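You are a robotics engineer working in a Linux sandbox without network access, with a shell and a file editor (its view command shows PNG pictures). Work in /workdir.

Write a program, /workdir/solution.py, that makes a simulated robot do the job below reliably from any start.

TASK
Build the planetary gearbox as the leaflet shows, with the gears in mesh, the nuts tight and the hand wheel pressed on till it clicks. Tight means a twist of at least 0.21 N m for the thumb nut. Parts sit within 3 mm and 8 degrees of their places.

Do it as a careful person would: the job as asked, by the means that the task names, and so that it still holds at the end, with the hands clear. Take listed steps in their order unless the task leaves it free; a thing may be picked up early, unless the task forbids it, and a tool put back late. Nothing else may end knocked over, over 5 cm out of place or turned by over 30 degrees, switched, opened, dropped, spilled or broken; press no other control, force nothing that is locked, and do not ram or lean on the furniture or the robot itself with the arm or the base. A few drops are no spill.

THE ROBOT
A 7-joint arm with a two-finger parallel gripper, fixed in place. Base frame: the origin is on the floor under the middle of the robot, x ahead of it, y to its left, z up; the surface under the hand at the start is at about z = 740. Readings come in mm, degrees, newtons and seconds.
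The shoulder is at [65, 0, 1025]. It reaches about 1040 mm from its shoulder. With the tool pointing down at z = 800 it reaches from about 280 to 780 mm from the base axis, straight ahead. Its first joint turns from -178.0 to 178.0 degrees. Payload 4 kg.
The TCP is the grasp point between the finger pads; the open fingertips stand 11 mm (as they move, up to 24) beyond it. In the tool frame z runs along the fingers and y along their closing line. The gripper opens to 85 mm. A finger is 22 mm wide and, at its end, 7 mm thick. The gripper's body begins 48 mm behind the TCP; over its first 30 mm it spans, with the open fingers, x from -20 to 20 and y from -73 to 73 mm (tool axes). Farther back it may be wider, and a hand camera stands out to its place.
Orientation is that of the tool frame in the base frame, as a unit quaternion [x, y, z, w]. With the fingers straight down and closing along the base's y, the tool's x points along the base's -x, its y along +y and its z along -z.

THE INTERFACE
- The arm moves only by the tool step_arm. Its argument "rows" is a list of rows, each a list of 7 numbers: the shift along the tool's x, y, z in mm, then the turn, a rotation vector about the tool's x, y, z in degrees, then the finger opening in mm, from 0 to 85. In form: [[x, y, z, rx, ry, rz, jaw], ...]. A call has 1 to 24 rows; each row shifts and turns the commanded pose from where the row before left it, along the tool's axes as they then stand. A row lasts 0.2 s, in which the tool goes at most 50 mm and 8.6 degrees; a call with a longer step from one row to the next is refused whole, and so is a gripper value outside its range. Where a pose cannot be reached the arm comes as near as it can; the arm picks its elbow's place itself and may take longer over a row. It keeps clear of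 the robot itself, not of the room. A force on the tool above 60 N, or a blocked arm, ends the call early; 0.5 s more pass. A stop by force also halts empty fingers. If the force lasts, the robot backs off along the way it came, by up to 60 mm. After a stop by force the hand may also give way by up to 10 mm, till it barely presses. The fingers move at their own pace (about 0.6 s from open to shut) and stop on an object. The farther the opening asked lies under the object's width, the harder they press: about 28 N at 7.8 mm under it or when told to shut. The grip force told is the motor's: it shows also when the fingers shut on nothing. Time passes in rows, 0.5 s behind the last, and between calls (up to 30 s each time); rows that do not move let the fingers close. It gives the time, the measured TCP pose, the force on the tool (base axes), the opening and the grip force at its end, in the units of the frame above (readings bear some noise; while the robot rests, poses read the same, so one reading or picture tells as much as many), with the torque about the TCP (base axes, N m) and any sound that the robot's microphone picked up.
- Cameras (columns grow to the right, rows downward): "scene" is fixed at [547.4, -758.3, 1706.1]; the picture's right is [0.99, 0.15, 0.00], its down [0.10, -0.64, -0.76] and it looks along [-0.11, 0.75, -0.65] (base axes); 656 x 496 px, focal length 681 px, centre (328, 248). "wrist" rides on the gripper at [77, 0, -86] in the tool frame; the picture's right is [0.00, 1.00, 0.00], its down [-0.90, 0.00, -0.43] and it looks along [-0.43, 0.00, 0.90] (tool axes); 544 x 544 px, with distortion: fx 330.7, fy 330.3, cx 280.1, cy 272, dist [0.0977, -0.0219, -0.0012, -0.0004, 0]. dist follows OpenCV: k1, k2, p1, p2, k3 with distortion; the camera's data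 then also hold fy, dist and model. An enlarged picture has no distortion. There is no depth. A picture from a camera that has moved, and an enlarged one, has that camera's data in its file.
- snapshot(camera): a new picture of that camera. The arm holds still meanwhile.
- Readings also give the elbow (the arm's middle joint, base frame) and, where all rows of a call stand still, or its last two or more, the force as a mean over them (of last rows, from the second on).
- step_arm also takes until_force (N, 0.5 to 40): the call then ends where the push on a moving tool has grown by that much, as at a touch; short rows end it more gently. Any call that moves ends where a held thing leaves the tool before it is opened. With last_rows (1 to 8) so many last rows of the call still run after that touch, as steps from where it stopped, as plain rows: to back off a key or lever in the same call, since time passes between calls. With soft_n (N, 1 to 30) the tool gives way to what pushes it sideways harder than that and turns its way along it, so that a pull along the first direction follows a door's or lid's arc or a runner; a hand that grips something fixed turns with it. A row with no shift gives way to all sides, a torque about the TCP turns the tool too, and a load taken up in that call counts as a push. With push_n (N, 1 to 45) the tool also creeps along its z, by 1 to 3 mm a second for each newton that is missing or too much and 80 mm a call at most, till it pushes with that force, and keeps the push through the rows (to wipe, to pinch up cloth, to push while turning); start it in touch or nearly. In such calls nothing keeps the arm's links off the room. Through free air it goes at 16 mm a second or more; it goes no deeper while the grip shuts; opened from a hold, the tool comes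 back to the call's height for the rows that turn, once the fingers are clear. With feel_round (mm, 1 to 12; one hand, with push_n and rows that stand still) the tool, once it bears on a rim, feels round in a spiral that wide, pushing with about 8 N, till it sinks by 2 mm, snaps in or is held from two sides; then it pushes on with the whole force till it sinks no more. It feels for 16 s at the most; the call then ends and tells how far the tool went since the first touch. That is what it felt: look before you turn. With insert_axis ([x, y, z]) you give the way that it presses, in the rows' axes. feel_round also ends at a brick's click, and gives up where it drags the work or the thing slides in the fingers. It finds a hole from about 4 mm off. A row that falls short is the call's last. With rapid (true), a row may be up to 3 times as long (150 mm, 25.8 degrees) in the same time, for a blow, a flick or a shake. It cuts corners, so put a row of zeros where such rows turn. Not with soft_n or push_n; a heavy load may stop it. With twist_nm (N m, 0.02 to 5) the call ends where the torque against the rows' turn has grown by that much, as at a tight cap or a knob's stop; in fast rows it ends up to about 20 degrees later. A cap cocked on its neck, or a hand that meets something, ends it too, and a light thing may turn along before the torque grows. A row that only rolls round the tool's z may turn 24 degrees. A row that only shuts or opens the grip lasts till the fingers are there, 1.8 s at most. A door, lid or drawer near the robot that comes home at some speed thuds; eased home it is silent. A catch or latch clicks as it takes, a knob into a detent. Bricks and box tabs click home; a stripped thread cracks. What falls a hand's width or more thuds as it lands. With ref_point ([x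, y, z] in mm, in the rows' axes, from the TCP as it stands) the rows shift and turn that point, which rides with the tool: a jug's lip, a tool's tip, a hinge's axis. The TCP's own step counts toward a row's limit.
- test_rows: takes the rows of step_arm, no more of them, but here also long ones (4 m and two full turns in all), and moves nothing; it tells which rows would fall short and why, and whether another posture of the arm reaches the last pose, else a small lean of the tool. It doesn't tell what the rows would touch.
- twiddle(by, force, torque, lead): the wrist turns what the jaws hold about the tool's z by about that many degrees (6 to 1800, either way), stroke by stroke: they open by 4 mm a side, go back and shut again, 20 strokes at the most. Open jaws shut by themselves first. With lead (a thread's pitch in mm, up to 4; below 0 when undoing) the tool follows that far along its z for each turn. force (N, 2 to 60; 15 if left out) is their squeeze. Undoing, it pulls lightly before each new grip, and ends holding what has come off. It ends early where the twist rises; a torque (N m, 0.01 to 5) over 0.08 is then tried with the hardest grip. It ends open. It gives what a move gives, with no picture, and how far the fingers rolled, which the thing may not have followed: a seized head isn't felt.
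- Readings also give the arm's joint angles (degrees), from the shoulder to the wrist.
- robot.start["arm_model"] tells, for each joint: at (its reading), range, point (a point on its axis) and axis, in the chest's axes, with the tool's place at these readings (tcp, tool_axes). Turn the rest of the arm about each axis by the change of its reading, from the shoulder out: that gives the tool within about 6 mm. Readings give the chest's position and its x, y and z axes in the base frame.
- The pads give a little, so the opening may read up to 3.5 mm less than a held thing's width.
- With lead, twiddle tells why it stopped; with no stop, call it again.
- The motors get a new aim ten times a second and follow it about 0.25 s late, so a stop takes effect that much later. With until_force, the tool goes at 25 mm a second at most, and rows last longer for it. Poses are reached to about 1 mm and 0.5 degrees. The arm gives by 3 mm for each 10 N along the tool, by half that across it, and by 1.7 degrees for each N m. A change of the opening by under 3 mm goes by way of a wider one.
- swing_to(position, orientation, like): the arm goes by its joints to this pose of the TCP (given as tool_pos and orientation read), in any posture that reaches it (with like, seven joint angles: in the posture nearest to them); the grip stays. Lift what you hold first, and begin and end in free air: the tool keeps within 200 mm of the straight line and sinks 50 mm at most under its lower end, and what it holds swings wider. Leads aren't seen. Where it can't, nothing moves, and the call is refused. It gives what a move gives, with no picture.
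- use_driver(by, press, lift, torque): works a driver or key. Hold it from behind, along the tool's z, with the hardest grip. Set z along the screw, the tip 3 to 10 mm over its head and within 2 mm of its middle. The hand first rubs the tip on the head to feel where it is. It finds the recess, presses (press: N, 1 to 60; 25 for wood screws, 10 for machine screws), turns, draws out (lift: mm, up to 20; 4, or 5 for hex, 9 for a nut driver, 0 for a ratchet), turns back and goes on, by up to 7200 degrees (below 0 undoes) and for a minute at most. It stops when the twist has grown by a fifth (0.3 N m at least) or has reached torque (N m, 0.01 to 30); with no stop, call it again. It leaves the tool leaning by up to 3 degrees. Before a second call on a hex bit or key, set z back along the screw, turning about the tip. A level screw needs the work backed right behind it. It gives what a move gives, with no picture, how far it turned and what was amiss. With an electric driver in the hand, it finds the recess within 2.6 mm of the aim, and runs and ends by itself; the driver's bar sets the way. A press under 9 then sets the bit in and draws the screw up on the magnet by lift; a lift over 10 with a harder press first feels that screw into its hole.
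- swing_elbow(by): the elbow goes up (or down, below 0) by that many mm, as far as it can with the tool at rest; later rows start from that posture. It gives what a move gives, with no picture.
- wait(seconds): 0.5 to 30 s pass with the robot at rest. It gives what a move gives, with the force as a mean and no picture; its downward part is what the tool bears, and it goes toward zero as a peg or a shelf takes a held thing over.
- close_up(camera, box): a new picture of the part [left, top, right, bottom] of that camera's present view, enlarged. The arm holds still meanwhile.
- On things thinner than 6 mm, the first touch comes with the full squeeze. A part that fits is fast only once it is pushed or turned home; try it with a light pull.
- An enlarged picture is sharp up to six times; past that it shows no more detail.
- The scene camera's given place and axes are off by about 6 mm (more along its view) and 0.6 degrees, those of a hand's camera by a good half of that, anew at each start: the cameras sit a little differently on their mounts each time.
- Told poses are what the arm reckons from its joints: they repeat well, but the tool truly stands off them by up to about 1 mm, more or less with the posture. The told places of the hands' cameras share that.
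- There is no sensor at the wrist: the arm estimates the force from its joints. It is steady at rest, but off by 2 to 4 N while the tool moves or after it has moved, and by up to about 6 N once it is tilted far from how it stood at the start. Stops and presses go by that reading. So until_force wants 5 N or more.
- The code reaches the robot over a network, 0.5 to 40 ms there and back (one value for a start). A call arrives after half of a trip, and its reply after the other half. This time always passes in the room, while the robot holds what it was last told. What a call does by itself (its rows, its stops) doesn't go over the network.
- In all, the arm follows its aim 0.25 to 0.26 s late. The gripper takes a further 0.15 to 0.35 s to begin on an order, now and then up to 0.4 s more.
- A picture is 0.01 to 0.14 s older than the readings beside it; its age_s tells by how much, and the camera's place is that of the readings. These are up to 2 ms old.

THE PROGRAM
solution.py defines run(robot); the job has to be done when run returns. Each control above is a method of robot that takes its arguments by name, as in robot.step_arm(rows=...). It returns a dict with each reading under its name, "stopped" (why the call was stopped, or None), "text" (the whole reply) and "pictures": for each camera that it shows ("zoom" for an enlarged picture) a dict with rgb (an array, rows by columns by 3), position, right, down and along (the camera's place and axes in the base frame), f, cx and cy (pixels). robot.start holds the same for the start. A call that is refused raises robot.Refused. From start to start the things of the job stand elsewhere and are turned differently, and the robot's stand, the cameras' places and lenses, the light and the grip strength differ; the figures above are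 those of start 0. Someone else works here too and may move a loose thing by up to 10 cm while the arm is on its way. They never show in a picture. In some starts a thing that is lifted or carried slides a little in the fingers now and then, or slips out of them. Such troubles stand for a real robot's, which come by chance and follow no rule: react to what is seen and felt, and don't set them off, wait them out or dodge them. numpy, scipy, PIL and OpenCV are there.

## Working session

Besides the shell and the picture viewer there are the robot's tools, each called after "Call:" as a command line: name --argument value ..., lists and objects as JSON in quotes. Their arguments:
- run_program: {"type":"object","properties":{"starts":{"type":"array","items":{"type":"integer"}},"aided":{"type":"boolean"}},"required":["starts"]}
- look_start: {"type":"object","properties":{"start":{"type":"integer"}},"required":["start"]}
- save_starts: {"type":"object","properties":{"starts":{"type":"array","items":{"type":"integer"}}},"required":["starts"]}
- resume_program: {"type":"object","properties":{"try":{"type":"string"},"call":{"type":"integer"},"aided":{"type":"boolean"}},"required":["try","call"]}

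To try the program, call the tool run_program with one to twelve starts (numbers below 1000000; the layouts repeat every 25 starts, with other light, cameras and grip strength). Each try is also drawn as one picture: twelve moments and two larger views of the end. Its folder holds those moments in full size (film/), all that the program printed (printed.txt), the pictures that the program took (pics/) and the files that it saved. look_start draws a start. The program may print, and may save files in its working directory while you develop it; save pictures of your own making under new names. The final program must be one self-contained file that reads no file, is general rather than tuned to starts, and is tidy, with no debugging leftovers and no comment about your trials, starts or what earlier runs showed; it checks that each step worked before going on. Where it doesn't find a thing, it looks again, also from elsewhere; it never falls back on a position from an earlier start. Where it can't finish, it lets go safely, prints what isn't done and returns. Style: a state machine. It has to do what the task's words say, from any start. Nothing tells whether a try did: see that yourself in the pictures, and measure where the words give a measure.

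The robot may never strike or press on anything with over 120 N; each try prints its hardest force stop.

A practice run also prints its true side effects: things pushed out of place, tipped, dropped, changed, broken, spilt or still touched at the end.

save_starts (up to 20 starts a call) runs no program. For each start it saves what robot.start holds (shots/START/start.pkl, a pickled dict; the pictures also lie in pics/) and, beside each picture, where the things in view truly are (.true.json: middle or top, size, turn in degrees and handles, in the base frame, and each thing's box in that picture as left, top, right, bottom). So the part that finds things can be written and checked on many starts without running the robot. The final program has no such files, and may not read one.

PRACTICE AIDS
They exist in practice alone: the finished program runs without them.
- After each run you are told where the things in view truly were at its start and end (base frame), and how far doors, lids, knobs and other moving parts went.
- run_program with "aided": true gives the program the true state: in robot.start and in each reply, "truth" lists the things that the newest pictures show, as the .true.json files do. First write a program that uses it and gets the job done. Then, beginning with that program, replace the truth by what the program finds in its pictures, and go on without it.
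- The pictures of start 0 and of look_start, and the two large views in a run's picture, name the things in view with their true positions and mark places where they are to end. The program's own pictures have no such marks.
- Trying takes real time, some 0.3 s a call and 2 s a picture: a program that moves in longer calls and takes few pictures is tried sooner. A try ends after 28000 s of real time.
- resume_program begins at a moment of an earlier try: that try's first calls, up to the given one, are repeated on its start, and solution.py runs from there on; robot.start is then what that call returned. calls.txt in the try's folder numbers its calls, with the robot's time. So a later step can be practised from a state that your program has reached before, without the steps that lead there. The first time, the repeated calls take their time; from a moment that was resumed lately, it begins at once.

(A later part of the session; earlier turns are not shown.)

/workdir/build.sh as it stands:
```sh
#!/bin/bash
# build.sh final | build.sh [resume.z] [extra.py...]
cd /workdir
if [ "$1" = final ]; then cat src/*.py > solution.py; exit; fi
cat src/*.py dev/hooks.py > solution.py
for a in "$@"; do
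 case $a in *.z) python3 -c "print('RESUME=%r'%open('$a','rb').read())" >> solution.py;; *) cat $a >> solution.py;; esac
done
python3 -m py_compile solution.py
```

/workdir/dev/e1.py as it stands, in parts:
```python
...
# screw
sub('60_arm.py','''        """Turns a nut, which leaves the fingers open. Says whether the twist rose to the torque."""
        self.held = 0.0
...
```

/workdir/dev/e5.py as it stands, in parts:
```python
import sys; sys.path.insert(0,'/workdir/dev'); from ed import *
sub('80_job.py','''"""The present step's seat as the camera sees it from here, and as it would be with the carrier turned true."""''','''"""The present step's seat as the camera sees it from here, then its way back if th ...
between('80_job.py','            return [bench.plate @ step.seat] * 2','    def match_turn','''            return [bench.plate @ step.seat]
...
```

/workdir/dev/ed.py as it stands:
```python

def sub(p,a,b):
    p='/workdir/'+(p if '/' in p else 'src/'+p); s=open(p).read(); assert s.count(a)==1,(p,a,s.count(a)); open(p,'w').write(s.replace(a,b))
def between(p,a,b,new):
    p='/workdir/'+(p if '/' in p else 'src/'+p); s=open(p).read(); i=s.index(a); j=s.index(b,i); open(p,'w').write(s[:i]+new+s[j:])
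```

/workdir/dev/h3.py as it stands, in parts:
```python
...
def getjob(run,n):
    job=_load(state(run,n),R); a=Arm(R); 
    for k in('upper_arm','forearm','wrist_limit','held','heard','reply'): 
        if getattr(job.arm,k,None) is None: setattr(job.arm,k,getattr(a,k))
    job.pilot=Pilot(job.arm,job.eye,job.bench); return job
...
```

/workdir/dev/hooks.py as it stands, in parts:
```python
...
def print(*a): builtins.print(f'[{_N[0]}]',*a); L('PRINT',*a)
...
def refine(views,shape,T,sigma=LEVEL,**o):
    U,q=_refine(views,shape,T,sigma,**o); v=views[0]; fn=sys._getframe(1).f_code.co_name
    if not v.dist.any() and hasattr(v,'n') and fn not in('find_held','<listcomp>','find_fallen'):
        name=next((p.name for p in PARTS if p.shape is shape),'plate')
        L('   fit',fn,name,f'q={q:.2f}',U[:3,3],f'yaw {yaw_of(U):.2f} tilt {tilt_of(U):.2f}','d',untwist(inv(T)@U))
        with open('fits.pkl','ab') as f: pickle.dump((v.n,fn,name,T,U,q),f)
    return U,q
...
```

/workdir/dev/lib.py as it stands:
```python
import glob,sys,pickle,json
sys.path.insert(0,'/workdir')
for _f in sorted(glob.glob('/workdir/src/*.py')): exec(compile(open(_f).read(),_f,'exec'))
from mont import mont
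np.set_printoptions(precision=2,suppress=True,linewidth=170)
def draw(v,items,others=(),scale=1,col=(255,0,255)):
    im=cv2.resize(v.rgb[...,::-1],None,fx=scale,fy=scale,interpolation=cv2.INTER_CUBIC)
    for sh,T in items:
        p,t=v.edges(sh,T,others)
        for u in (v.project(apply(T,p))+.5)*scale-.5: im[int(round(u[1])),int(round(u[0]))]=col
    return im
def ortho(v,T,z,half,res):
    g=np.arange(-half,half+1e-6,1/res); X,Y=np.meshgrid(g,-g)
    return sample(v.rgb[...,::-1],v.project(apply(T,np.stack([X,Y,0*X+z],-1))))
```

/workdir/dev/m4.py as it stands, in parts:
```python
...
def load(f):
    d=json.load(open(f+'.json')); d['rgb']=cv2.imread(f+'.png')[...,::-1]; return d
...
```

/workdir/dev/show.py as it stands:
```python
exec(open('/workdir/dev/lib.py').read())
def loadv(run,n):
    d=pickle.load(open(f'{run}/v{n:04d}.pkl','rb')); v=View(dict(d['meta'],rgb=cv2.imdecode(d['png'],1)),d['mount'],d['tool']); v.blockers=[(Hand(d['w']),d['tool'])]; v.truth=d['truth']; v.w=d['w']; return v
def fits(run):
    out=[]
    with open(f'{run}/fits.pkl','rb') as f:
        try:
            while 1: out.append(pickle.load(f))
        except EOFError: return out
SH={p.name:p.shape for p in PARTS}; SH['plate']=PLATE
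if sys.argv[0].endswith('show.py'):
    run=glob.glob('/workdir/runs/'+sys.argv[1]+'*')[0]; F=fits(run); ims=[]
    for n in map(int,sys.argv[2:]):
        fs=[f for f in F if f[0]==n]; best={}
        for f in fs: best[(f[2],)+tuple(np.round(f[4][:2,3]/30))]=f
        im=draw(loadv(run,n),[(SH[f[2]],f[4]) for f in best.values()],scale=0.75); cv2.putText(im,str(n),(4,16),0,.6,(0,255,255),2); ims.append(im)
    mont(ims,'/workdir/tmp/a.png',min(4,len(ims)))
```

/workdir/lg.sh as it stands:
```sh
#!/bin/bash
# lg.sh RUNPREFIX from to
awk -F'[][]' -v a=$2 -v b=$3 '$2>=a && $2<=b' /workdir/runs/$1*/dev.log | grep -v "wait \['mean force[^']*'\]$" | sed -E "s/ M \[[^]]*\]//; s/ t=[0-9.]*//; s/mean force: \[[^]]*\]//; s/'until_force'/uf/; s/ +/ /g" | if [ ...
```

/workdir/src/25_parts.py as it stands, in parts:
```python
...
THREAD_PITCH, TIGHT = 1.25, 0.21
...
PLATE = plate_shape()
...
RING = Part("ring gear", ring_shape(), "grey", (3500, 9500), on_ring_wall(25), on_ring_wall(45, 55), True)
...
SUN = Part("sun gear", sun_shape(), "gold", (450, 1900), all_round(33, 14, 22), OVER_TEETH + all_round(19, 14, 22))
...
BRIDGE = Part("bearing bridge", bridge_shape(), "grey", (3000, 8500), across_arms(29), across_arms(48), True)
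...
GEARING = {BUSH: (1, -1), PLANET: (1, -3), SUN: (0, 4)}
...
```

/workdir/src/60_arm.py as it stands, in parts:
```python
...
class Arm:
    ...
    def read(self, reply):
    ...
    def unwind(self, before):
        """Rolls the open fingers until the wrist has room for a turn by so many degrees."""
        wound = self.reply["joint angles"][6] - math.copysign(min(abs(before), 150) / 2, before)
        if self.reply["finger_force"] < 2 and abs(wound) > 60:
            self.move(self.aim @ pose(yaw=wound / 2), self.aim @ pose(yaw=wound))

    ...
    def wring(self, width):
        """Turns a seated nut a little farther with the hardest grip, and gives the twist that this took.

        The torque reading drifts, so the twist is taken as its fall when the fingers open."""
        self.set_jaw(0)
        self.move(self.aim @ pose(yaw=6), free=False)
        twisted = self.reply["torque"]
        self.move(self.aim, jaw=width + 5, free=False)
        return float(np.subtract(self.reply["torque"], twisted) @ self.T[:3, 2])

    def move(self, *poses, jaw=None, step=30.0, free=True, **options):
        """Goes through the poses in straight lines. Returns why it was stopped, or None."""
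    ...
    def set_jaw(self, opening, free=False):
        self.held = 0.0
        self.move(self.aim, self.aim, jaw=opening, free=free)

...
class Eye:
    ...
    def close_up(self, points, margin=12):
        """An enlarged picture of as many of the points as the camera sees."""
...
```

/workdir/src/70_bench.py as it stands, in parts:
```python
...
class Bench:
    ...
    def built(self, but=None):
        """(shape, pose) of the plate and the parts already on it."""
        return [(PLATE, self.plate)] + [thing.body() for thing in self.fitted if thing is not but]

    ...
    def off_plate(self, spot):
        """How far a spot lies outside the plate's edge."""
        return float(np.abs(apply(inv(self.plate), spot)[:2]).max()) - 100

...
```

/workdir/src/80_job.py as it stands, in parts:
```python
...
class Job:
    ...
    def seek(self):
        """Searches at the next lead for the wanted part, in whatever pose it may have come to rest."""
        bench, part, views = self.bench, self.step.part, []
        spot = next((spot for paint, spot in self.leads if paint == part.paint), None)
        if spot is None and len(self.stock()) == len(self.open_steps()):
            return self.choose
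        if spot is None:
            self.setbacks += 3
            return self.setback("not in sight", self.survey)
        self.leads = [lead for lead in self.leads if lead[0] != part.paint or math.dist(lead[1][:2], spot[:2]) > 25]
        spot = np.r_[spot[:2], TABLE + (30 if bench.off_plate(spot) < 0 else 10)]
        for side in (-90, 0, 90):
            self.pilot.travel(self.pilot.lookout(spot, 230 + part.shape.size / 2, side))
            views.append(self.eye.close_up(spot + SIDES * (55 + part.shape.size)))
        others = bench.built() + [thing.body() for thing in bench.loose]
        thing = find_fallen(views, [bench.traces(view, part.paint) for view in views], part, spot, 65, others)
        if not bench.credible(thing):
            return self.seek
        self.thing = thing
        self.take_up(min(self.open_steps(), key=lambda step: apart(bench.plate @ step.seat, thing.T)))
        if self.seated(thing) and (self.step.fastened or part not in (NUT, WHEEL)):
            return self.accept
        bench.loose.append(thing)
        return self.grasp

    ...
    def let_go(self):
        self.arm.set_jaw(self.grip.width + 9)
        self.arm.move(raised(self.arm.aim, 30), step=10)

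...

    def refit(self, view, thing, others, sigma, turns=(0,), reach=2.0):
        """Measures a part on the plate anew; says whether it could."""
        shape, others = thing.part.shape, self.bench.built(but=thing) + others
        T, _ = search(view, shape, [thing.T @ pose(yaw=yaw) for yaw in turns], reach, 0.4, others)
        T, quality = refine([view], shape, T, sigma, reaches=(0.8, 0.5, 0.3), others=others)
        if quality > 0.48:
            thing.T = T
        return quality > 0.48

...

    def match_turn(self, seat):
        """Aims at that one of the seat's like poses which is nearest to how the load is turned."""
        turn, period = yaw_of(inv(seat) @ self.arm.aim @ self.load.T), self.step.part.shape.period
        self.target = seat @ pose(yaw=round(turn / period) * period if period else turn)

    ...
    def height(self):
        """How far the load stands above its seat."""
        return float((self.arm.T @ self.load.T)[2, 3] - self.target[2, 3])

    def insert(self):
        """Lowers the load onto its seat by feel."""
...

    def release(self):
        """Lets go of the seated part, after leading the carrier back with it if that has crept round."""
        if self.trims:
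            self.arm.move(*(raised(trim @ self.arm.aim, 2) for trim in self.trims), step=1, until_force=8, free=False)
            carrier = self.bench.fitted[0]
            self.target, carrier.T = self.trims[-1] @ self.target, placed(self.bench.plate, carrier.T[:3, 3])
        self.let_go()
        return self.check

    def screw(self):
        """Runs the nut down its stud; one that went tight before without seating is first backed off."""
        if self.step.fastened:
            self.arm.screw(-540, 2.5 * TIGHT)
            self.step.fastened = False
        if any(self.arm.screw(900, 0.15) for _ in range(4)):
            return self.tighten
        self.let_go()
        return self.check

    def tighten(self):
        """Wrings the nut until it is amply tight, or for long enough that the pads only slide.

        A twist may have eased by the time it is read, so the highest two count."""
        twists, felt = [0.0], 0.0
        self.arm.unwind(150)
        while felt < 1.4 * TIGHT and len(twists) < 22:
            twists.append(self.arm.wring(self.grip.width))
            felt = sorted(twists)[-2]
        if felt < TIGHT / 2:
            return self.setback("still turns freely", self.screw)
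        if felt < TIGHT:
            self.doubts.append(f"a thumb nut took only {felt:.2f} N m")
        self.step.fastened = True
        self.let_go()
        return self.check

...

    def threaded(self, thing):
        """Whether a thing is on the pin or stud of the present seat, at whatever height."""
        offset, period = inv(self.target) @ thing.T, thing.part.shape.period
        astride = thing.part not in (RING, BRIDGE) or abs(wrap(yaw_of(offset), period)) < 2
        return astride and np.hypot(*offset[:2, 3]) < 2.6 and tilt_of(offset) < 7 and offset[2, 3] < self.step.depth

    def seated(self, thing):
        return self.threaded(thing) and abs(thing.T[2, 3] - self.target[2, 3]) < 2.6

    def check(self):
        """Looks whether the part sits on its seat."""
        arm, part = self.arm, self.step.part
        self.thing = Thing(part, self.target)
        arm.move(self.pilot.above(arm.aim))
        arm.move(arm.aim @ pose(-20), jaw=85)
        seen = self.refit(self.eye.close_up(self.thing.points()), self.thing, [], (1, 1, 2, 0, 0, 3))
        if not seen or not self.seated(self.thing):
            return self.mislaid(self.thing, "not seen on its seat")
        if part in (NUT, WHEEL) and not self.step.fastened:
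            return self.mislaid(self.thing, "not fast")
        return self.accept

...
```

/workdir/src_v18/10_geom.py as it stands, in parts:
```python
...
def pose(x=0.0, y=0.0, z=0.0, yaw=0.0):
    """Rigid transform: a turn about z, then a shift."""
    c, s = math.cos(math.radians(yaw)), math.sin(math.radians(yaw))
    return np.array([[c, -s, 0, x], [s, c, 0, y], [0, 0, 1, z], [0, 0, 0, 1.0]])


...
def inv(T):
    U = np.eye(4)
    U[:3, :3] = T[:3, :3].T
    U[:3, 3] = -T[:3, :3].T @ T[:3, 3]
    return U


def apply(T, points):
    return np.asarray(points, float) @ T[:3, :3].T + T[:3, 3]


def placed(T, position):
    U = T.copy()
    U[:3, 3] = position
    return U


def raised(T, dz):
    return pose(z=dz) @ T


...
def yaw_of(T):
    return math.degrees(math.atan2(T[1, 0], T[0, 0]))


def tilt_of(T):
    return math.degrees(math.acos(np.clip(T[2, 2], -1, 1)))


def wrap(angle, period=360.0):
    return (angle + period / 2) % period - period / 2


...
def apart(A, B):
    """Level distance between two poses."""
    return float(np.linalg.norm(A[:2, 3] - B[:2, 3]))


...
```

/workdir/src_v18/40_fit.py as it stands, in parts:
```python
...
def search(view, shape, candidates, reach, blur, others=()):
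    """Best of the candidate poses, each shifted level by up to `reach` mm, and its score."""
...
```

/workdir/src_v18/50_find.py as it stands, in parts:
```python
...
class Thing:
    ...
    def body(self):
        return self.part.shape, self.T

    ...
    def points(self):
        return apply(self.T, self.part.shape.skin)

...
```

```bash
cd /workdir && ./lg.sh 025_start133 116 123 | cut -c1-160; ./lg.sh 025_start133 138 153 | grep mv | cut -c1-160; python3 - <<'E'
import pickle,glob
for n in (90,98,113,122,125,134,137,144,146,155,158):
    d=pickle.load(open(f'/workdir/runs/025_start133/v{n:04d}.pkl','rb'))
    print(n,[(t['name'][7:],t['centre'],t['yaw'],t['tilt']) for t in d['truth'] if t['name'] in('planet carrier','planet bush') and t['centre'][2]>760])
E
python3 dev/show.py runs/025_start133 98 114 122 134 137 146 2>&1 | tail -3
```

```text
[116] mv17 {uf: 9} [443.1, 443.8, 793.8] F [-0.4, -1.7, 4.1] w 14.0 29.1 
[116] offset [-0.06 -0.11 -0.92] aim [ 0.01 -0.17 1.08]
[116] STATE release (1, 'planet bush') real 353
[117] mv2 [443.0, 443.7, 792.1] F [0.2, -0.8, 0.4] w 22.8 0.0 
[118] mv4 [442.5, 443.5, 822.7] F [0.6, -1.5, -1.2] w 22.8 0.1 
[118] STATE check (1, 'planet bush') real 355
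[119] mv2 [442.4, 443.5, 866.9] F [-0.8, -0.8, -0.3] w 22.8 0.0 
[120] mv1 [431.2, 427.1, 867.3] F [0.8, -1.1, -0.5] w 85.2 0.1 
[122] fit refit planet bush q=0.25 [442.1 445.68 761.59] yaw 25.29 tilt 0.00 d [0.27 0.07 0.11 0. 0. 0.15]
[122] PRINT planet bush: not seen on its seat
[122] STATE look_round (1, 'planet bush') real 359
[123] mv5 [434.8, 435.3, 977.7] F [0.5, -1.6, 0.5] w 85.2 0.0 
[138] mv1 [439.4, 445.1, 824.5] F [0.2, -1.5, 0.5] w 30.0 0.0 
[139] mv7 {uf: 8} [438.8, 445.4, 794.2] F [1.3, -1.5, 1.4] w 30.0 0.0 
[140] mv2 [439.4, 446.0, 794.4] F [2.7, 0.7, 1.3] w 13.5 27.6 
[141] mv2 [439.8, 445.6, 804.9] F [1.4, 0.2, -2.8] w 13.5 28.2 
[142] mv10 [442.9, 443.9, 841.2] F [0.7, 0.3, -0.6] w 13.5 28.0 
[147] mv2 [443.7, 444.9, 836.2] F [0.3, -0.7, -0.5] w 13.5 27.5 
[148] mv17 {uf: 9} [444.4, 446.0, 807.0] F [-0.4, -0.6, 0.0] w 13.5 27.9 stopped in row 16: TOUCH
[149] mv5 {uf: 12} [444.4, 444.7, 795.1] F [1.1, 0.4, 1.3] w 13.5 27.7 
[150] mv2 [444.5, 444.6, 795.1] F [1.1, 0.2, 1.0] w 22.8 0.1 
[151] mv3 [444.0, 444.7, 825.6] F [0.2, -1.2, 0.5] w 22.8 0.0 
[152] mv2 [444.4, 444.3, 867.5] F [1.2, 0.2, 0.2] w 22.8 0.0 
[153] mv1 [432.1, 429.5, 866.8] F [0.1, 0.0, -0.2] w 85.2 0.0 
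90 [('carrier', [409.0, 420.0, 771.0], 75.0, 0), ('bush', [427.0, 383.0, 823.0], -167.0, 0)]
98 [('carrier', [409.0, 419.0, 771.0], 76.0, 0), ('bush', [428.0, 382.0, 776.0], -167.0, 0)]
113 [('carrier', [409.0, 419.0, 771.0], 76.0, 0), ('bush', [428.0, 382.0, 776.0], -167.0, 0), ('bush', [443.0, 443.0, 823.0], 173.0, 0)]
122 [('carrier', [408.0, 419.0, 771.0], 81.0, 0), ('bush', [430.0, 384.0, 776.0], -172.0, 0), ('bush', [440.0, 445.0, 776.0], 177.0, 0)]
125 [('carrier', [408.0, 419.0, 771.0], 81.0, 0), ('bush', [430.0, 384.0, 776.0], -172.0, 0), ('bush', [440.0, 445.0, 776.0], 177.0, 0)]
134 [('carrier', [408.0, 419.0, 771.0], 81.0, 0), ('bush', [430.0, 384.0, 776.0], -172.0, 0), ('bush', [440.0, 445.0, 776.0], 177.0, 0)]
137 [('carrier', [408.0, 419.0, 771.0], 81.0, 0), ('bush', [430.0, 384.0, 776.0], -172.0, 0), ('bush', [440.0, 445.0, 776.0], 177.0, 0)]
144 [('carrier', [430.0, 403.0, 807.0], 115.0, 4), ('bush', [468.0, 386.0, 810.0], -146.0, 4), ('bush', [443.0, 443.0, 823.0], -144.0, 6)]
146 [('carrier', [431.0, 403.0, 807.0], 116.0, 4), ('bush', [468.0, 387.0, 809.0], -146.0, 4), ('bush', [443.0, 443.0, 823.0], -144.0, 6)]
155 [('carrier', [433.0, 405.0, 771.0], 115.0, 3), ('bush', [471.0, 388.0, 775.0], -142.0, 3), ('bush', [445.0, 445.0, 775.0], -145.0, 3)]
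158 [('carrier', [433.0, 405.0, 771.0], 115.0, 3), ('bush', [471.0, 388.0, 775.0], -142.0, 3), ('bush', [445.0, 445.0, 775.0], -145.0, 3)]
    run=glob.glob('/workdir/runs/'+sys.argv[1]+'*')[0]; F=fits(run); ims=[]
        ~~~~~~~~~~~~~~~~~~~~~~~~~~~~~~~~~~~~~~~~~~~^^^
IndexError: list index out of range
```

View /workdir/tmp/a.png

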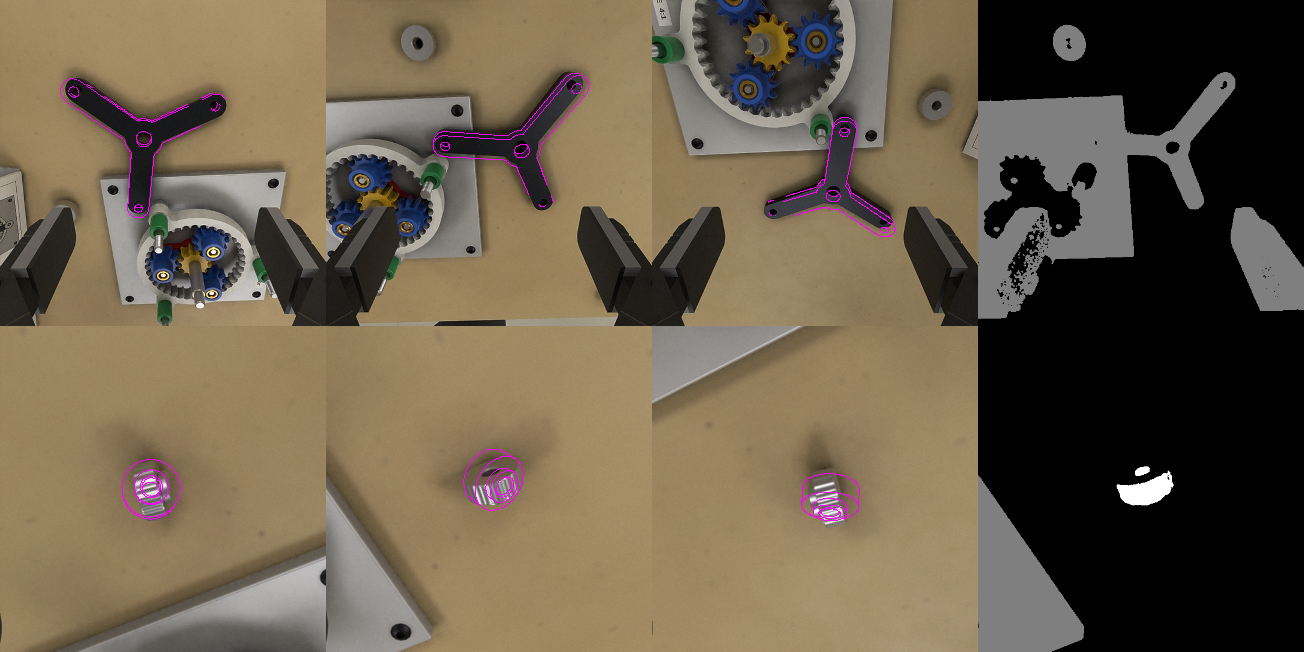

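```bash
cd /workdir && python3 dev/show.py 025_start133 98 114 122 134 137 146 2>&1 | tail -3
```

```text
(no output)
```

View /workdir/tmp/a.png

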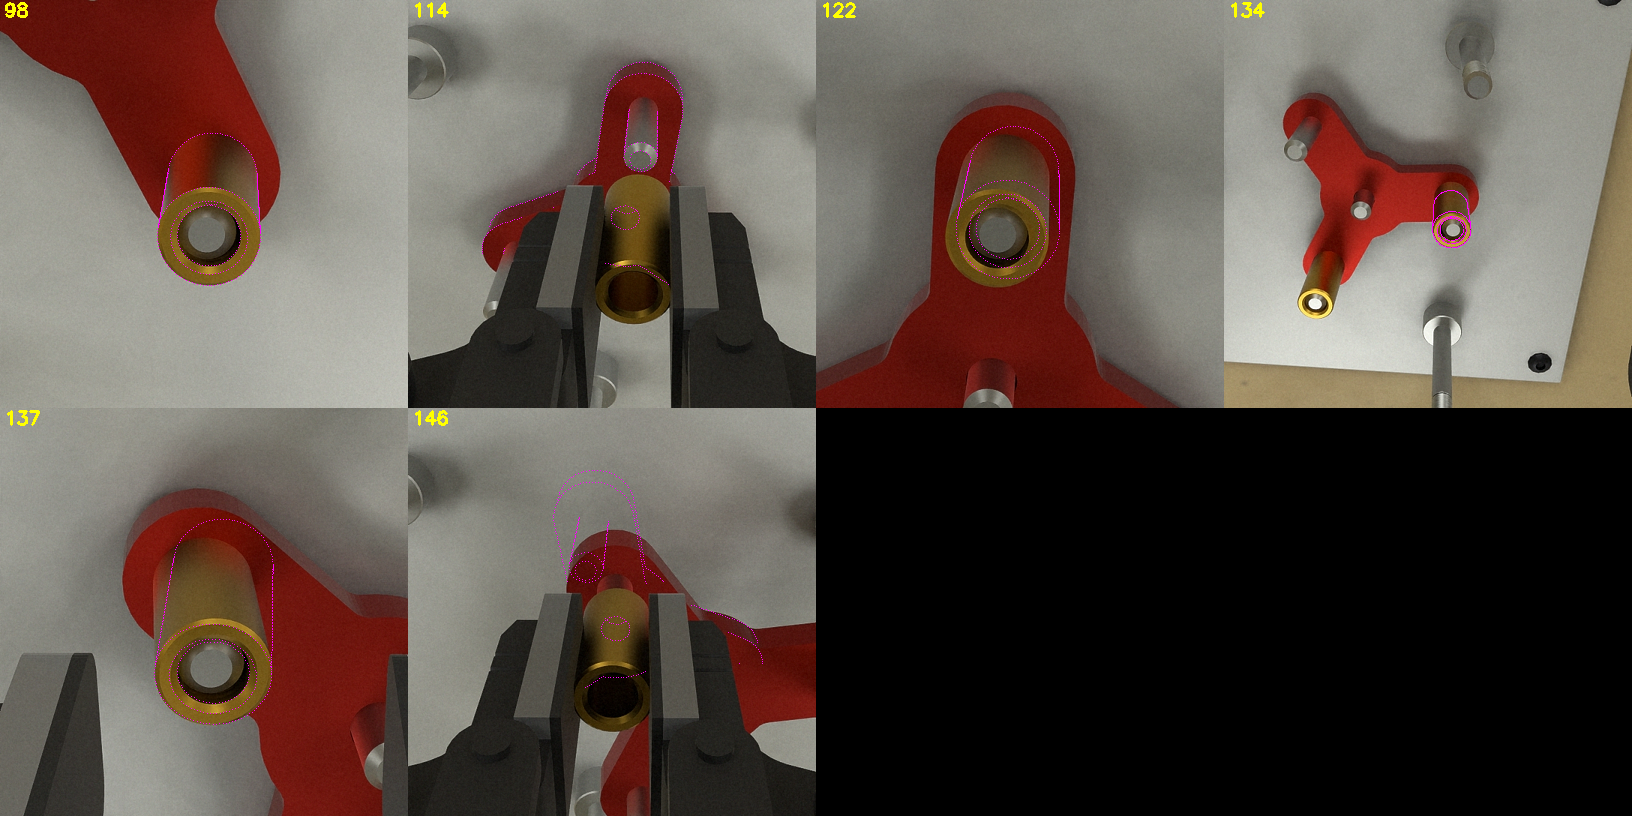

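```bash
cd /workdir; cat > dev/c1.py <<'E'
import pickle,glob,re,sys,numpy as np
from collections import defaultdict
R=defaultdict(list)
for run in sorted(sum([glob.glob(f'/workdir/runs/{p}_*') for p in sys.argv[1:]],[])):
    L=open(run+'/dev.log').read().split('\n'); vs=sorted(int(f[-8:-4]) for f in glob.glob(run+'/v*.pkl'))
    def yaw(n):
        d=pickle.load(open(f'{run}/v{n:04d}.pkl','rb')); y=[t['yaw'] for t in d['truth'] or [] if t['name']=='planet carrier']; return y[0] if y else None
    for i,l in enumerate(L):
        m=re.match(r"\[(\d+)\] STATE release \(\d+, '(planet bush|planet gear|sun gear)'",l)
        if not m: continue
        n=int(m.group(1)); n2=next(int(re.match(r'\[(\d+)',x).group(1)) for x in L[i+1:] if 'STATE' in x)
        a,b=yaw(max(v for v in vs if v<=n)),yaw(min(v for v in vs if v>n))
        if a is None or b is None: continue
        w=lambda y:int((y-75+60)%120-60)
        R[m.group(2),'trim' if n2-n>2 else 'plain'].append((w(a),w(b)))
for k,v in sorted(R.items()): print(k,len(v),[b-a for a,b in v] if k[1]=='plain' else v)
E
python3 dev/c1.py 018 025 | sed 's/, /,/g'
```

```text
('planet bush','plain') 67 [1,0,0,1,1,0,0,0,0,1,-1,0,-1,1,0,0,0,0,0,0,-1,1,-1,-1,0,0,0,-1,1,0,0,0,0,0,1,0,0,0,0,1,-1,0,-1,-1,0,0,0,1,-1,0,0,-1,0,1,-1,1,1,5,-1,1,0,0,1,0,0,0,0]
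('planet bush','trim') 5 [(2,1),(1,0),(-1,-1),(-2,-1),(1,1)]
('planet gear','plain') 69 [0,0,0,0,0,0,0,0,0,0,1,0,0,0,0,-1,0,0,0,0,0,0,0,0,0,0,0,-1,0,1,0,0,0,0,0,0,0,0,0,0,0,0,0,0,0,0,0,0,0,0,0,0,0,0,0,0,0,0,0,0,0,0,0,0,0,0,0,0,0]
('sun gear','plain') 23 [0,0,0,0,0,0,0,0,0,0,0,0,0,0,0,0,0,0,0,0,0,0,0]
```

```bash
cd /workdir && python3 - <<'E'
import sys; sys.path.insert(0,'dev')
from ed import *
J='80_job.py'
between(J,'    def refit(self','    def match_turn(self','''    def refit(self, view, thing, guesses, reach, sigma, others=()):
        """Measures a part on the plate anew; says whether it could."""
        shape, others = thing.part.shape, [*self.bench.built(but=thing), *others]
        T, _ = search(view, shape, guesses, reach, 0.4, others)
        T, quality = refine([view], shape, T, sigma, reaches=(0.8, 0.5, 0.3), others=others)
        if quality > 0.48:
            thing.T = T
        return quality > 0.48

    def creep(self, view, others=()):
        """How far the carrier, which is free to turn, has come round from where the leaflet has it."""
        carrier = self.bench.fitted[0]
        guesses = [carrier.T @ pose(yaw=yaw) for yaw in range(-60, 60)]
        self.refit(view, carrier, guesses, 0.4, (0.4, 0.4, 0, 0, 0, 3), others)
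        return wrap(yaw_of(inv(self.bench.plate) @ carrier.T), 120)

    def geared(self, seat, turn):
        """Where a seat of the present part gets to when the carrier turns by so many degrees."""
        plate, (orbit, spin) = self.bench.plate, GEARING.get(self.step.part, (0, 0))
        return plate @ pose(yaw=orbit * turn) @ inv(plate) @ seat @ pose(yaw=spin * turn)

    def likely_seats(self):
        """The poses that the present seat may have crept to since it was seen."""
        turns = np.arange(-20, 20.1, 0.5) if self.step.part in GEARING else [0]
        return [self.geared(self.target, turn) for turn in turns]

    def find_seat(self):
        """The present seat as the camera sees it from here, then its way back if the carrier has crept round."""
        bench, step = self.bench, self.step
        view = self.eye.close_up(apply(bench.plate, PLATE.skin))
        held = [(step.part.shape, view.tool @ self.load.T)]
        plate, quality = refine([view], PLATE, bench.plate, (1, 1, 0.7, 0, 0, 0.2), others=bench.built()[1:] + held)
        if quality > 0.5:
            for thing in bench.fitted:
                thing.T = plate @ inv(bench.plate) @ thing.T
            bench.plate = plate
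        if step.part not in GEARING:
            return [bench.plate @ step.seat]
        carrier = bench.fitted[0]
        creep = self.creep(self.eye.close_up(carrier.points(), margin=30), held)
        play = pose(*(carrier.T - bench.plate)[:2, 3] * (step.part is not SUN))
        turns = np.linspace(creep, 0, 2 + int(abs(creep) / 5)) if abs(creep) > 1.4 else [creep]
        return [play @ self.geared(bench.plate @ step.seat, turn) for turn in turns]

''')
between(J,'    def release(self):','    def screw(self):','''    def release(self):
        """Eases off the seated part, leads the carrier back with it if that has crept round, and lets go."""
        arm = self.arm
        arm.move(raised(arm.aim, 1.5), free=False)
        if self.trims:
            arm.move(*(raised(trim @ arm.aim, 0.5) for trim in self.trims), step=1, until_force=8, free=False)
            carrier = self.bench.fitted[0]
            self.target, carrier.T = self.trims[-1] @ self.target, placed(self.bench.plate, carrier.T[:3, 3])
        self.let_go()
        return self.check

''')
between(J,'    def threaded(self','    def seated(self','''    def threaded(self, thing):
        """Whether a thing is on the pin or stud of the present seat, at whatever height."""
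        offset = inv(min(self.likely_seats(), key=lambda seat: apart(seat, thing.T))) @ thing.T
        x, y, z = offset[:3, 3]
        astride = thing.part not in (RING, BRIDGE) or abs(wrap(yaw_of(offset), thing.part.shape.period)) < 2
        return astride and math.hypot(x, y) < 2.6 and tilt_of(offset) < 7 and -2.6 < z < self.step.depth

''')
sub(J,'''        seen = self.refit(self.eye.close_up(self.thing.points()), self.thing, [], (1, 1, 2, 0, 0, 3))
        if not seen or not self.seated(self.thing):
''','''        view = self.eye.close_up(self.thing.points())
        if not self.refit(view, self.thing, self.likely_seats(), 2, (1, 1, 2, 0, 0, 3)) or not self.seated(self.thing):
''')
sub(J,'''        others = bench.built() + [thing.body() for thing in bench.loose]
''','''        if part in GEARING and bench.off_plate(spot) < -55:
            self.creep(views[1])
        others = bench.built() + [thing.body() for thing in bench.loose]
''')
E
awk 'length>120{print FILENAME": "FNR": "length}' src/*.py
cat > dev/q3.py <<'E'
# redo every check() offline
exec(open('/workdir/dev/h3.py').read())
from multiprocessing import Pool
cv2.setNumThreads(1)
def one(run):
    F=[]; f=open(run+'/fits.pkl','rb')
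    while True:
        try: F.append(pickle.load(f))
        except EOFError: break
    out=[]
    for n,fn,name,T,U,q in F:
        if fn=='refit' and name in('planet bush','planet gear','sun gear'):
            job=getjob(run,n-3); job.target=placed(T,(job.bench.plate@job.step.seat)[:3,3]); job.arm.move=lambda *a,**k:None; job.eye.close_up=lambda *a:loadv(run,n)
            t=time.time(); r=job.check().__name__; out.append(f"{r[0]}{np.linalg.norm(job.thing.T[:3,3]-U[:3,3]):.1f}/{time.time()-t:.0f}s")
    return run[-3:]+' '+' '.join(out)
with Pool(2) as p: print('\n'.join(p.map(one,sorted(glob.glob('runs/025_*')),1)))
E
python3 dev/q3.py 2>&1 | tail -16 | cut -c1-200
```

```text
planet bush: not seen on its seat
101 a0.0/1s a0.0/1s a0.0/1s a0.0/3s a0.0/3s a0.0/4s a0.0/3s
125 a0.0/1s a0.0/1s a0.0/1s a0.0/3s a0.0/3s a0.0/4s a0.0/3s
127 a0.0/1s a0.0/1s a0.0/2s a0.0/4s a0.0/4s a0.0/3s a0.0/3s
128 a0.0/1s a0.0/1s a0.0/1s a0.0/3s a0.0/3s a0.0/3s a0.0/3s
129 a0.0/1s a0.0/1s a0.0/2s a0.0/3s a0.0/3s a0.0/3s a0.0/4s
130 a0.0/1s a0.0/1s a0.0/1s a0.0/3s a0.0/3s a0.0/3s a0.0/3s
131 a0.0/1s a0.0/1s a0.0/1s a0.0/3s a0.0/3s a0.0/3s a0.0/3s
132 a0.0/1s a0.0/1s a0.0/1s a0.0/3s a0.0/3s a0.0/3s a0.0/3s
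133 a0.0/1s a1.9/1s l0.0/1s
134 a0.0/1s a0.0/1s a0.0/1s a0.0/3s a0.0/4s a0.0/3s a0.0/3s
135 a0.0/1s a0.0/1s a0.0/1s a0.0/3s a0.0/3s a0.0/3s a0.0/3s
136 a0.0/1s a0.0/1s a0.0/1s a0.0/3s a0.0/3s a0.0/3s a0.0/4s
```

```bash
cd /workdir && python3 - <<'E'
import re,glob
for d in sorted(glob.glob('runs/025_*')):
    s=open(d+'/dev.log').read()
    f=[float(m) for m in re.findall(r' w 2[67]\.\d (\d+\.\d) q',s)]; f=[x for x in f if x>8]
    out=[]
    for seg in s.split('STATE tighten')[1:]:
        seg=seg.split('STATE')[0]; t=[float(x) for x in re.findall(r'WRING \(.*\) (-?[\d.]+)',seg)]; out.append(f"n{len(t)} top {sorted(t)[-1]:.2f} {sorted(t)[-2]:.2f}")
    print(d[-3:],f and round(sorted(f)[len(f)//2],1),out,s.count('heard'),set(re.findall(r'heard: ([a-z, ]+)',s)))
E
./lg.sh 025_start129 210 226 | cut -c1-170
```

```text
101 21.7 ['n21 top 0.26 0.24', 'n21 top 0.29 0.27', 'n21 top 0.23 0.21'] 1 {'snap '}
125 28.7 ['n12 top 0.31 0.30', 'n12 top 0.32 0.30', 'n9 top 0.32 0.30'] 1 {'snap '}
127 24.8 ['n20 top 0.33 0.33', 'n10 top 0.35 0.30', 'n21 top 0.29 0.29'] 1 {'snap'}
128 33.5 ['n5 top 0.41 0.30', 'n7 top 0.38 0.35', 'n6 top 0.34 0.34'] 1 {'snap'}
129 23.8 ['n21 top 0.31 0.27', 'n21 top 0.27 0.25', 'n21 top 0.28 0.27'] 1 {'snap'}
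130 36.6 ['n6 top 0.36 0.35', 'n6 top 0.33 0.32', 'n3 top 0.46 0.32'] 1 {'snap '}
131 21.7 ['n21 top 0.28 0.25', 'n21 top 0.28 0.27', 'n21 top 0.25 0.25'] 1 {'snap'}
132 37.8 ['n6 top 0.41 0.31', 'n6 top 0.39 0.36', 'n8 top 0.36 0.31'] 1 {'snap'}
133 [] [] 0 set()
134 24.7 ['n6 top 0.32 0.32', 'n21 top 0.31 0.29', 'n21 top 0.37 0.26'] 1 {'snap'}
135 28.6 ['n5 top 0.39 0.36', 'n17 top 0.37 0.30', 'n5 top 0.42 0.41'] 1 {'snap '}
136 37.7 ['n6 top 0.42 0.40', 'n10 top 0.32 0.31', 'n13 top 0.43 0.40'] 1 {'snap'}
[210] mv3 [426.8, 312.1, 852.3] F [-0.2, 2.0, 1.1] w 22.1 19.4 
[210] STATE aim (7, 'planet gear') real 639
[212] held planet gear q=0.89 [ 0.41 -0.08 -0.83] [0.03 0.15 0.07]
[213] fit find_seat plate q=0.90 [417.65 347.37 740.19] yaw 45.09 tilt 0.00 d [ 0.05 -0.32 0.05 0. 0. -0.08]
[214] fit refit planet carrier q=0.80 [417.92 347.5 752.58] yaw 44.75 tilt 0.00 d [0.02 0. 0. 0. 0. 0.03]
[215] mv2 [427.5, 312.7, 842.8] F [-0.5, -0.2, 1.2] w 22.1 19.6 
[215] STATE insert (7, 'planet gear') real 668
[215] load [ 0.41 -0.08 41.07 0.03 0.15 -0. ] target [-0.06 0.08 0. 0. 0. 90.69]
[216] mv17 {uf: 9} [428.0, 312.7, 831.6] F [0.1, 0.3, -0.4] w 22.1 20.1 stopped in row 7: TOUCH
[217] mv3 [427.2, 311.9, 842.2] F [-1.5, -0.5, -1.6] w 22.1 20.1 
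[217] PRINT planet gear: stuck above its seat
[217] STATE carry (7, 'planet gear') real 673
[218] mv3 [427.1, 312.3, 851.2] F [-1.4, 0.7, -0.6] w 22.1 20.2 
[218] STATE aim (7, 'planet gear') real 677
[220] held planet gear q=0.87 [ 0.05 -0.01 -0.11] [ 0.05 -0.03 -0.02]
[221] fit find_seat plate q=0.90 [417.47 347.44 739.99] yaw 45.11 tilt 0.00 d [-0.08 0.17 -0.2 0. 0. 0.02]
[222] fit refit planet carrier q=0.83 [417.74 347.6 752.38] yaw 44.80 tilt 0.00 d [0.01 0.02 0. 0. 0. 0.03]
[223] mv2 [427.7, 312.4, 841.5] F [-2.4, -1.3, 0.8] w 22.1 19.7 
[223] STATE insert (7, 'planet gear') real 698
[223] load [ 0.46 -0.09 40.96 0.09 0.12 0. ] target [-0.09 0.1 0. 0. 0. 90.62]
[224] mv17 {uf: 9} [427.4, 313.0, 802.8] F [-2.0, -0.2, 2.3] w 22.1 19.5 
[224] offset [-0.43 -0.49 0.34] aim [-0.56 -0.44 2.35]
[224] STATE release (7, 'planet gear') real 703
[225] mv2 [427.4, 312.8, 800.8] F [-0.7, 0.7, -0.1] w 31.7 0.0 
[226] mv4 [427.8, 313.1, 831.3] F [-0.6, 1.3, 0.1] w 31.7 0.0 
[226] STATE check (7, 'planet gear') real 706
```

```bash
cd /workdir && python3 - <<'E'
import sys; sys.path.insert(0,'dev')
from ed import *
sub('80_job.py','while felt < 1.4 * TIGHT and len(twists) < 22:','while felt < 1.4 * TIGHT and len(twists) < (22 if felt > 1.2 * TIGHT else 45):')
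sub('80_job.py','''        self.arm.unwind(150)
''','')
sub('60_arm.py','''        self.set_jaw(0)
        self.move(self.aim @ pose(yaw=6), free=False)
''','''        self.unwind(6)
        self.set_jaw(0)
        self.move(self.aim @ pose(yaw=6), free=False)
''')
sub('60_arm.py','jaw=width + 5, free=False','jaw=width + 8, free=False')
E
cat dev/x3.py dev/x4.py | cut -c1-240; for s in 125 131 135; do grep -B2 "PRINT.*slipped" runs/025_start$s/dev.log | sed -E 's/ M \[[^]]*\]//; s/ q \[[^]]*\]//' | cut -c1-200; done
```

```text
# practice only: open the fingers on the way once per step, to exercise the recovery
_carry=Pilot.carry; _dropped=set(); _rng=[None]
def _c(self,goal,load):
    job=_J[0]; k=job.steps.index(job.step); arm=self.arm
    if _rng[0] is None: _rng[0]=np.random.default_rng(int(self.bench.plate[0,3]*1000)+SEED)
    if sys._getframe(1).f_code.co_name!='carry' or k in _dropped or _rng[0].random()>CHANCE(job.step.part): _dropped.add(k); return _carry(self,goal,load)
    _dropped.add(k); glide=arm.glide
    def g(*way,**o):
        ok=[i for i,T in enumerate(way) if i>0 and WHERE(self.bench.off_plate(apply(T,load.middle())))] or [1]
        n=int(_rng[0].choice(ok)); way=list(way)+[way[-1]]*3; m=max(1,n-2)
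        glide(*way[:m],**o)
        leg=[arm.aim]+way[m:m+4]; rows=[]
        for i,(a,b) in enumerate(zip(leg,leg[1:])):
            d=untwist(inv(a)@b); c=math.ceil(max(np.linalg.norm(d[:3])/26,np.linalg.norm(d[3:])/8,1e-6))
            rows+=[[*map(float,d/c),arm.held+5.0 if i else arm.jaw]]*c
        w=arm.held; arm.held=0; arm.control('step_arm',rows=rows); arm.jaw=w+5
        L('PRINT dropped at',apply(inv(self.bench.plate)@arm.T,load.T[:3,3]).round()); raise Slipped('test drop')
    arm.glide=g
    try: _carry(self,goal,load)
    finally: del arm.glide
Pilot.carry=_c
SEED=0; CHANCE=lambda p:0.7; WHERE=lambda d:d>25
_mode=[None]
def _m():
    if _mode[0] is None: _mode[0]=int(_rng[0].integers(3)); L('PRINT mode',_mode[0])
    return _mode[0]
CHANCE=lambda p:(0.7,0.7*(p in(CARRIER,BUSH,RING,PLANET,SUN)),0.85*(p in(SPACER,BRIDGE,NUT,WHEEL)))[_m()]
WHERE=lambda d:d>25 if _m()==0 else d<5
[108]   mv24  t=197.4 [433.5, 313.8, 813.1] F [1.5, 0.7, -2.1] w 14.0 26.2 
[109]   mv12  t=199.2 [384.7, 369.5, 842.5] F [2.0, 2.0, -2.2] w 3.7 0.1 stopped in row 7: the held thing left the tool; the commanded pose is now the measured one
[109] PRINT planet bush: slipped from the fingers
[219] STATE carry (7, 'planet gear') real 684
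[220]   mv15  t=374.2 [258.1, 393.2, 858.6] F [1.3, -0.2, 0.0] w 13.3 0.0 stopped in row 8: the held thing left the tool; the commanded pose is now the measured one
[220] PRINT planet gear: slipped from the fingers
[82] STATE carry (3, 'planet bush') real 248
[83]   mv13  t=151.0 [533.3, 348.4, 841.9] F [0.2, -0.8, 0.6] w 4.3 0.1 stopped in row 13: the held thing left the tool; the commanded pose is now the measured one
[83] PRINT planet bush: slipped from the fingers
--
[240] STATE carry (6, 'planet gear') real 690
[241]   mv17  t=434.8 [365.5, 467.5, 820.9] F [-0.4, -0.1, -1.9] w 12.4 0.0 stopped in row 10: the held thing left the tool; the commanded pose is now the measured one
[241] PRINT planet gear: slipped from the fingers
```

```bash
cd /workdir && cat > dev/x9.py <<'E'
SEED=5; CHANCE=lambda p:0.28; WHERE=lambda d:True
E
./build.sh dev/x3.py dev/x9.py; cp -r src src_v26
```

```text
(no output)
```

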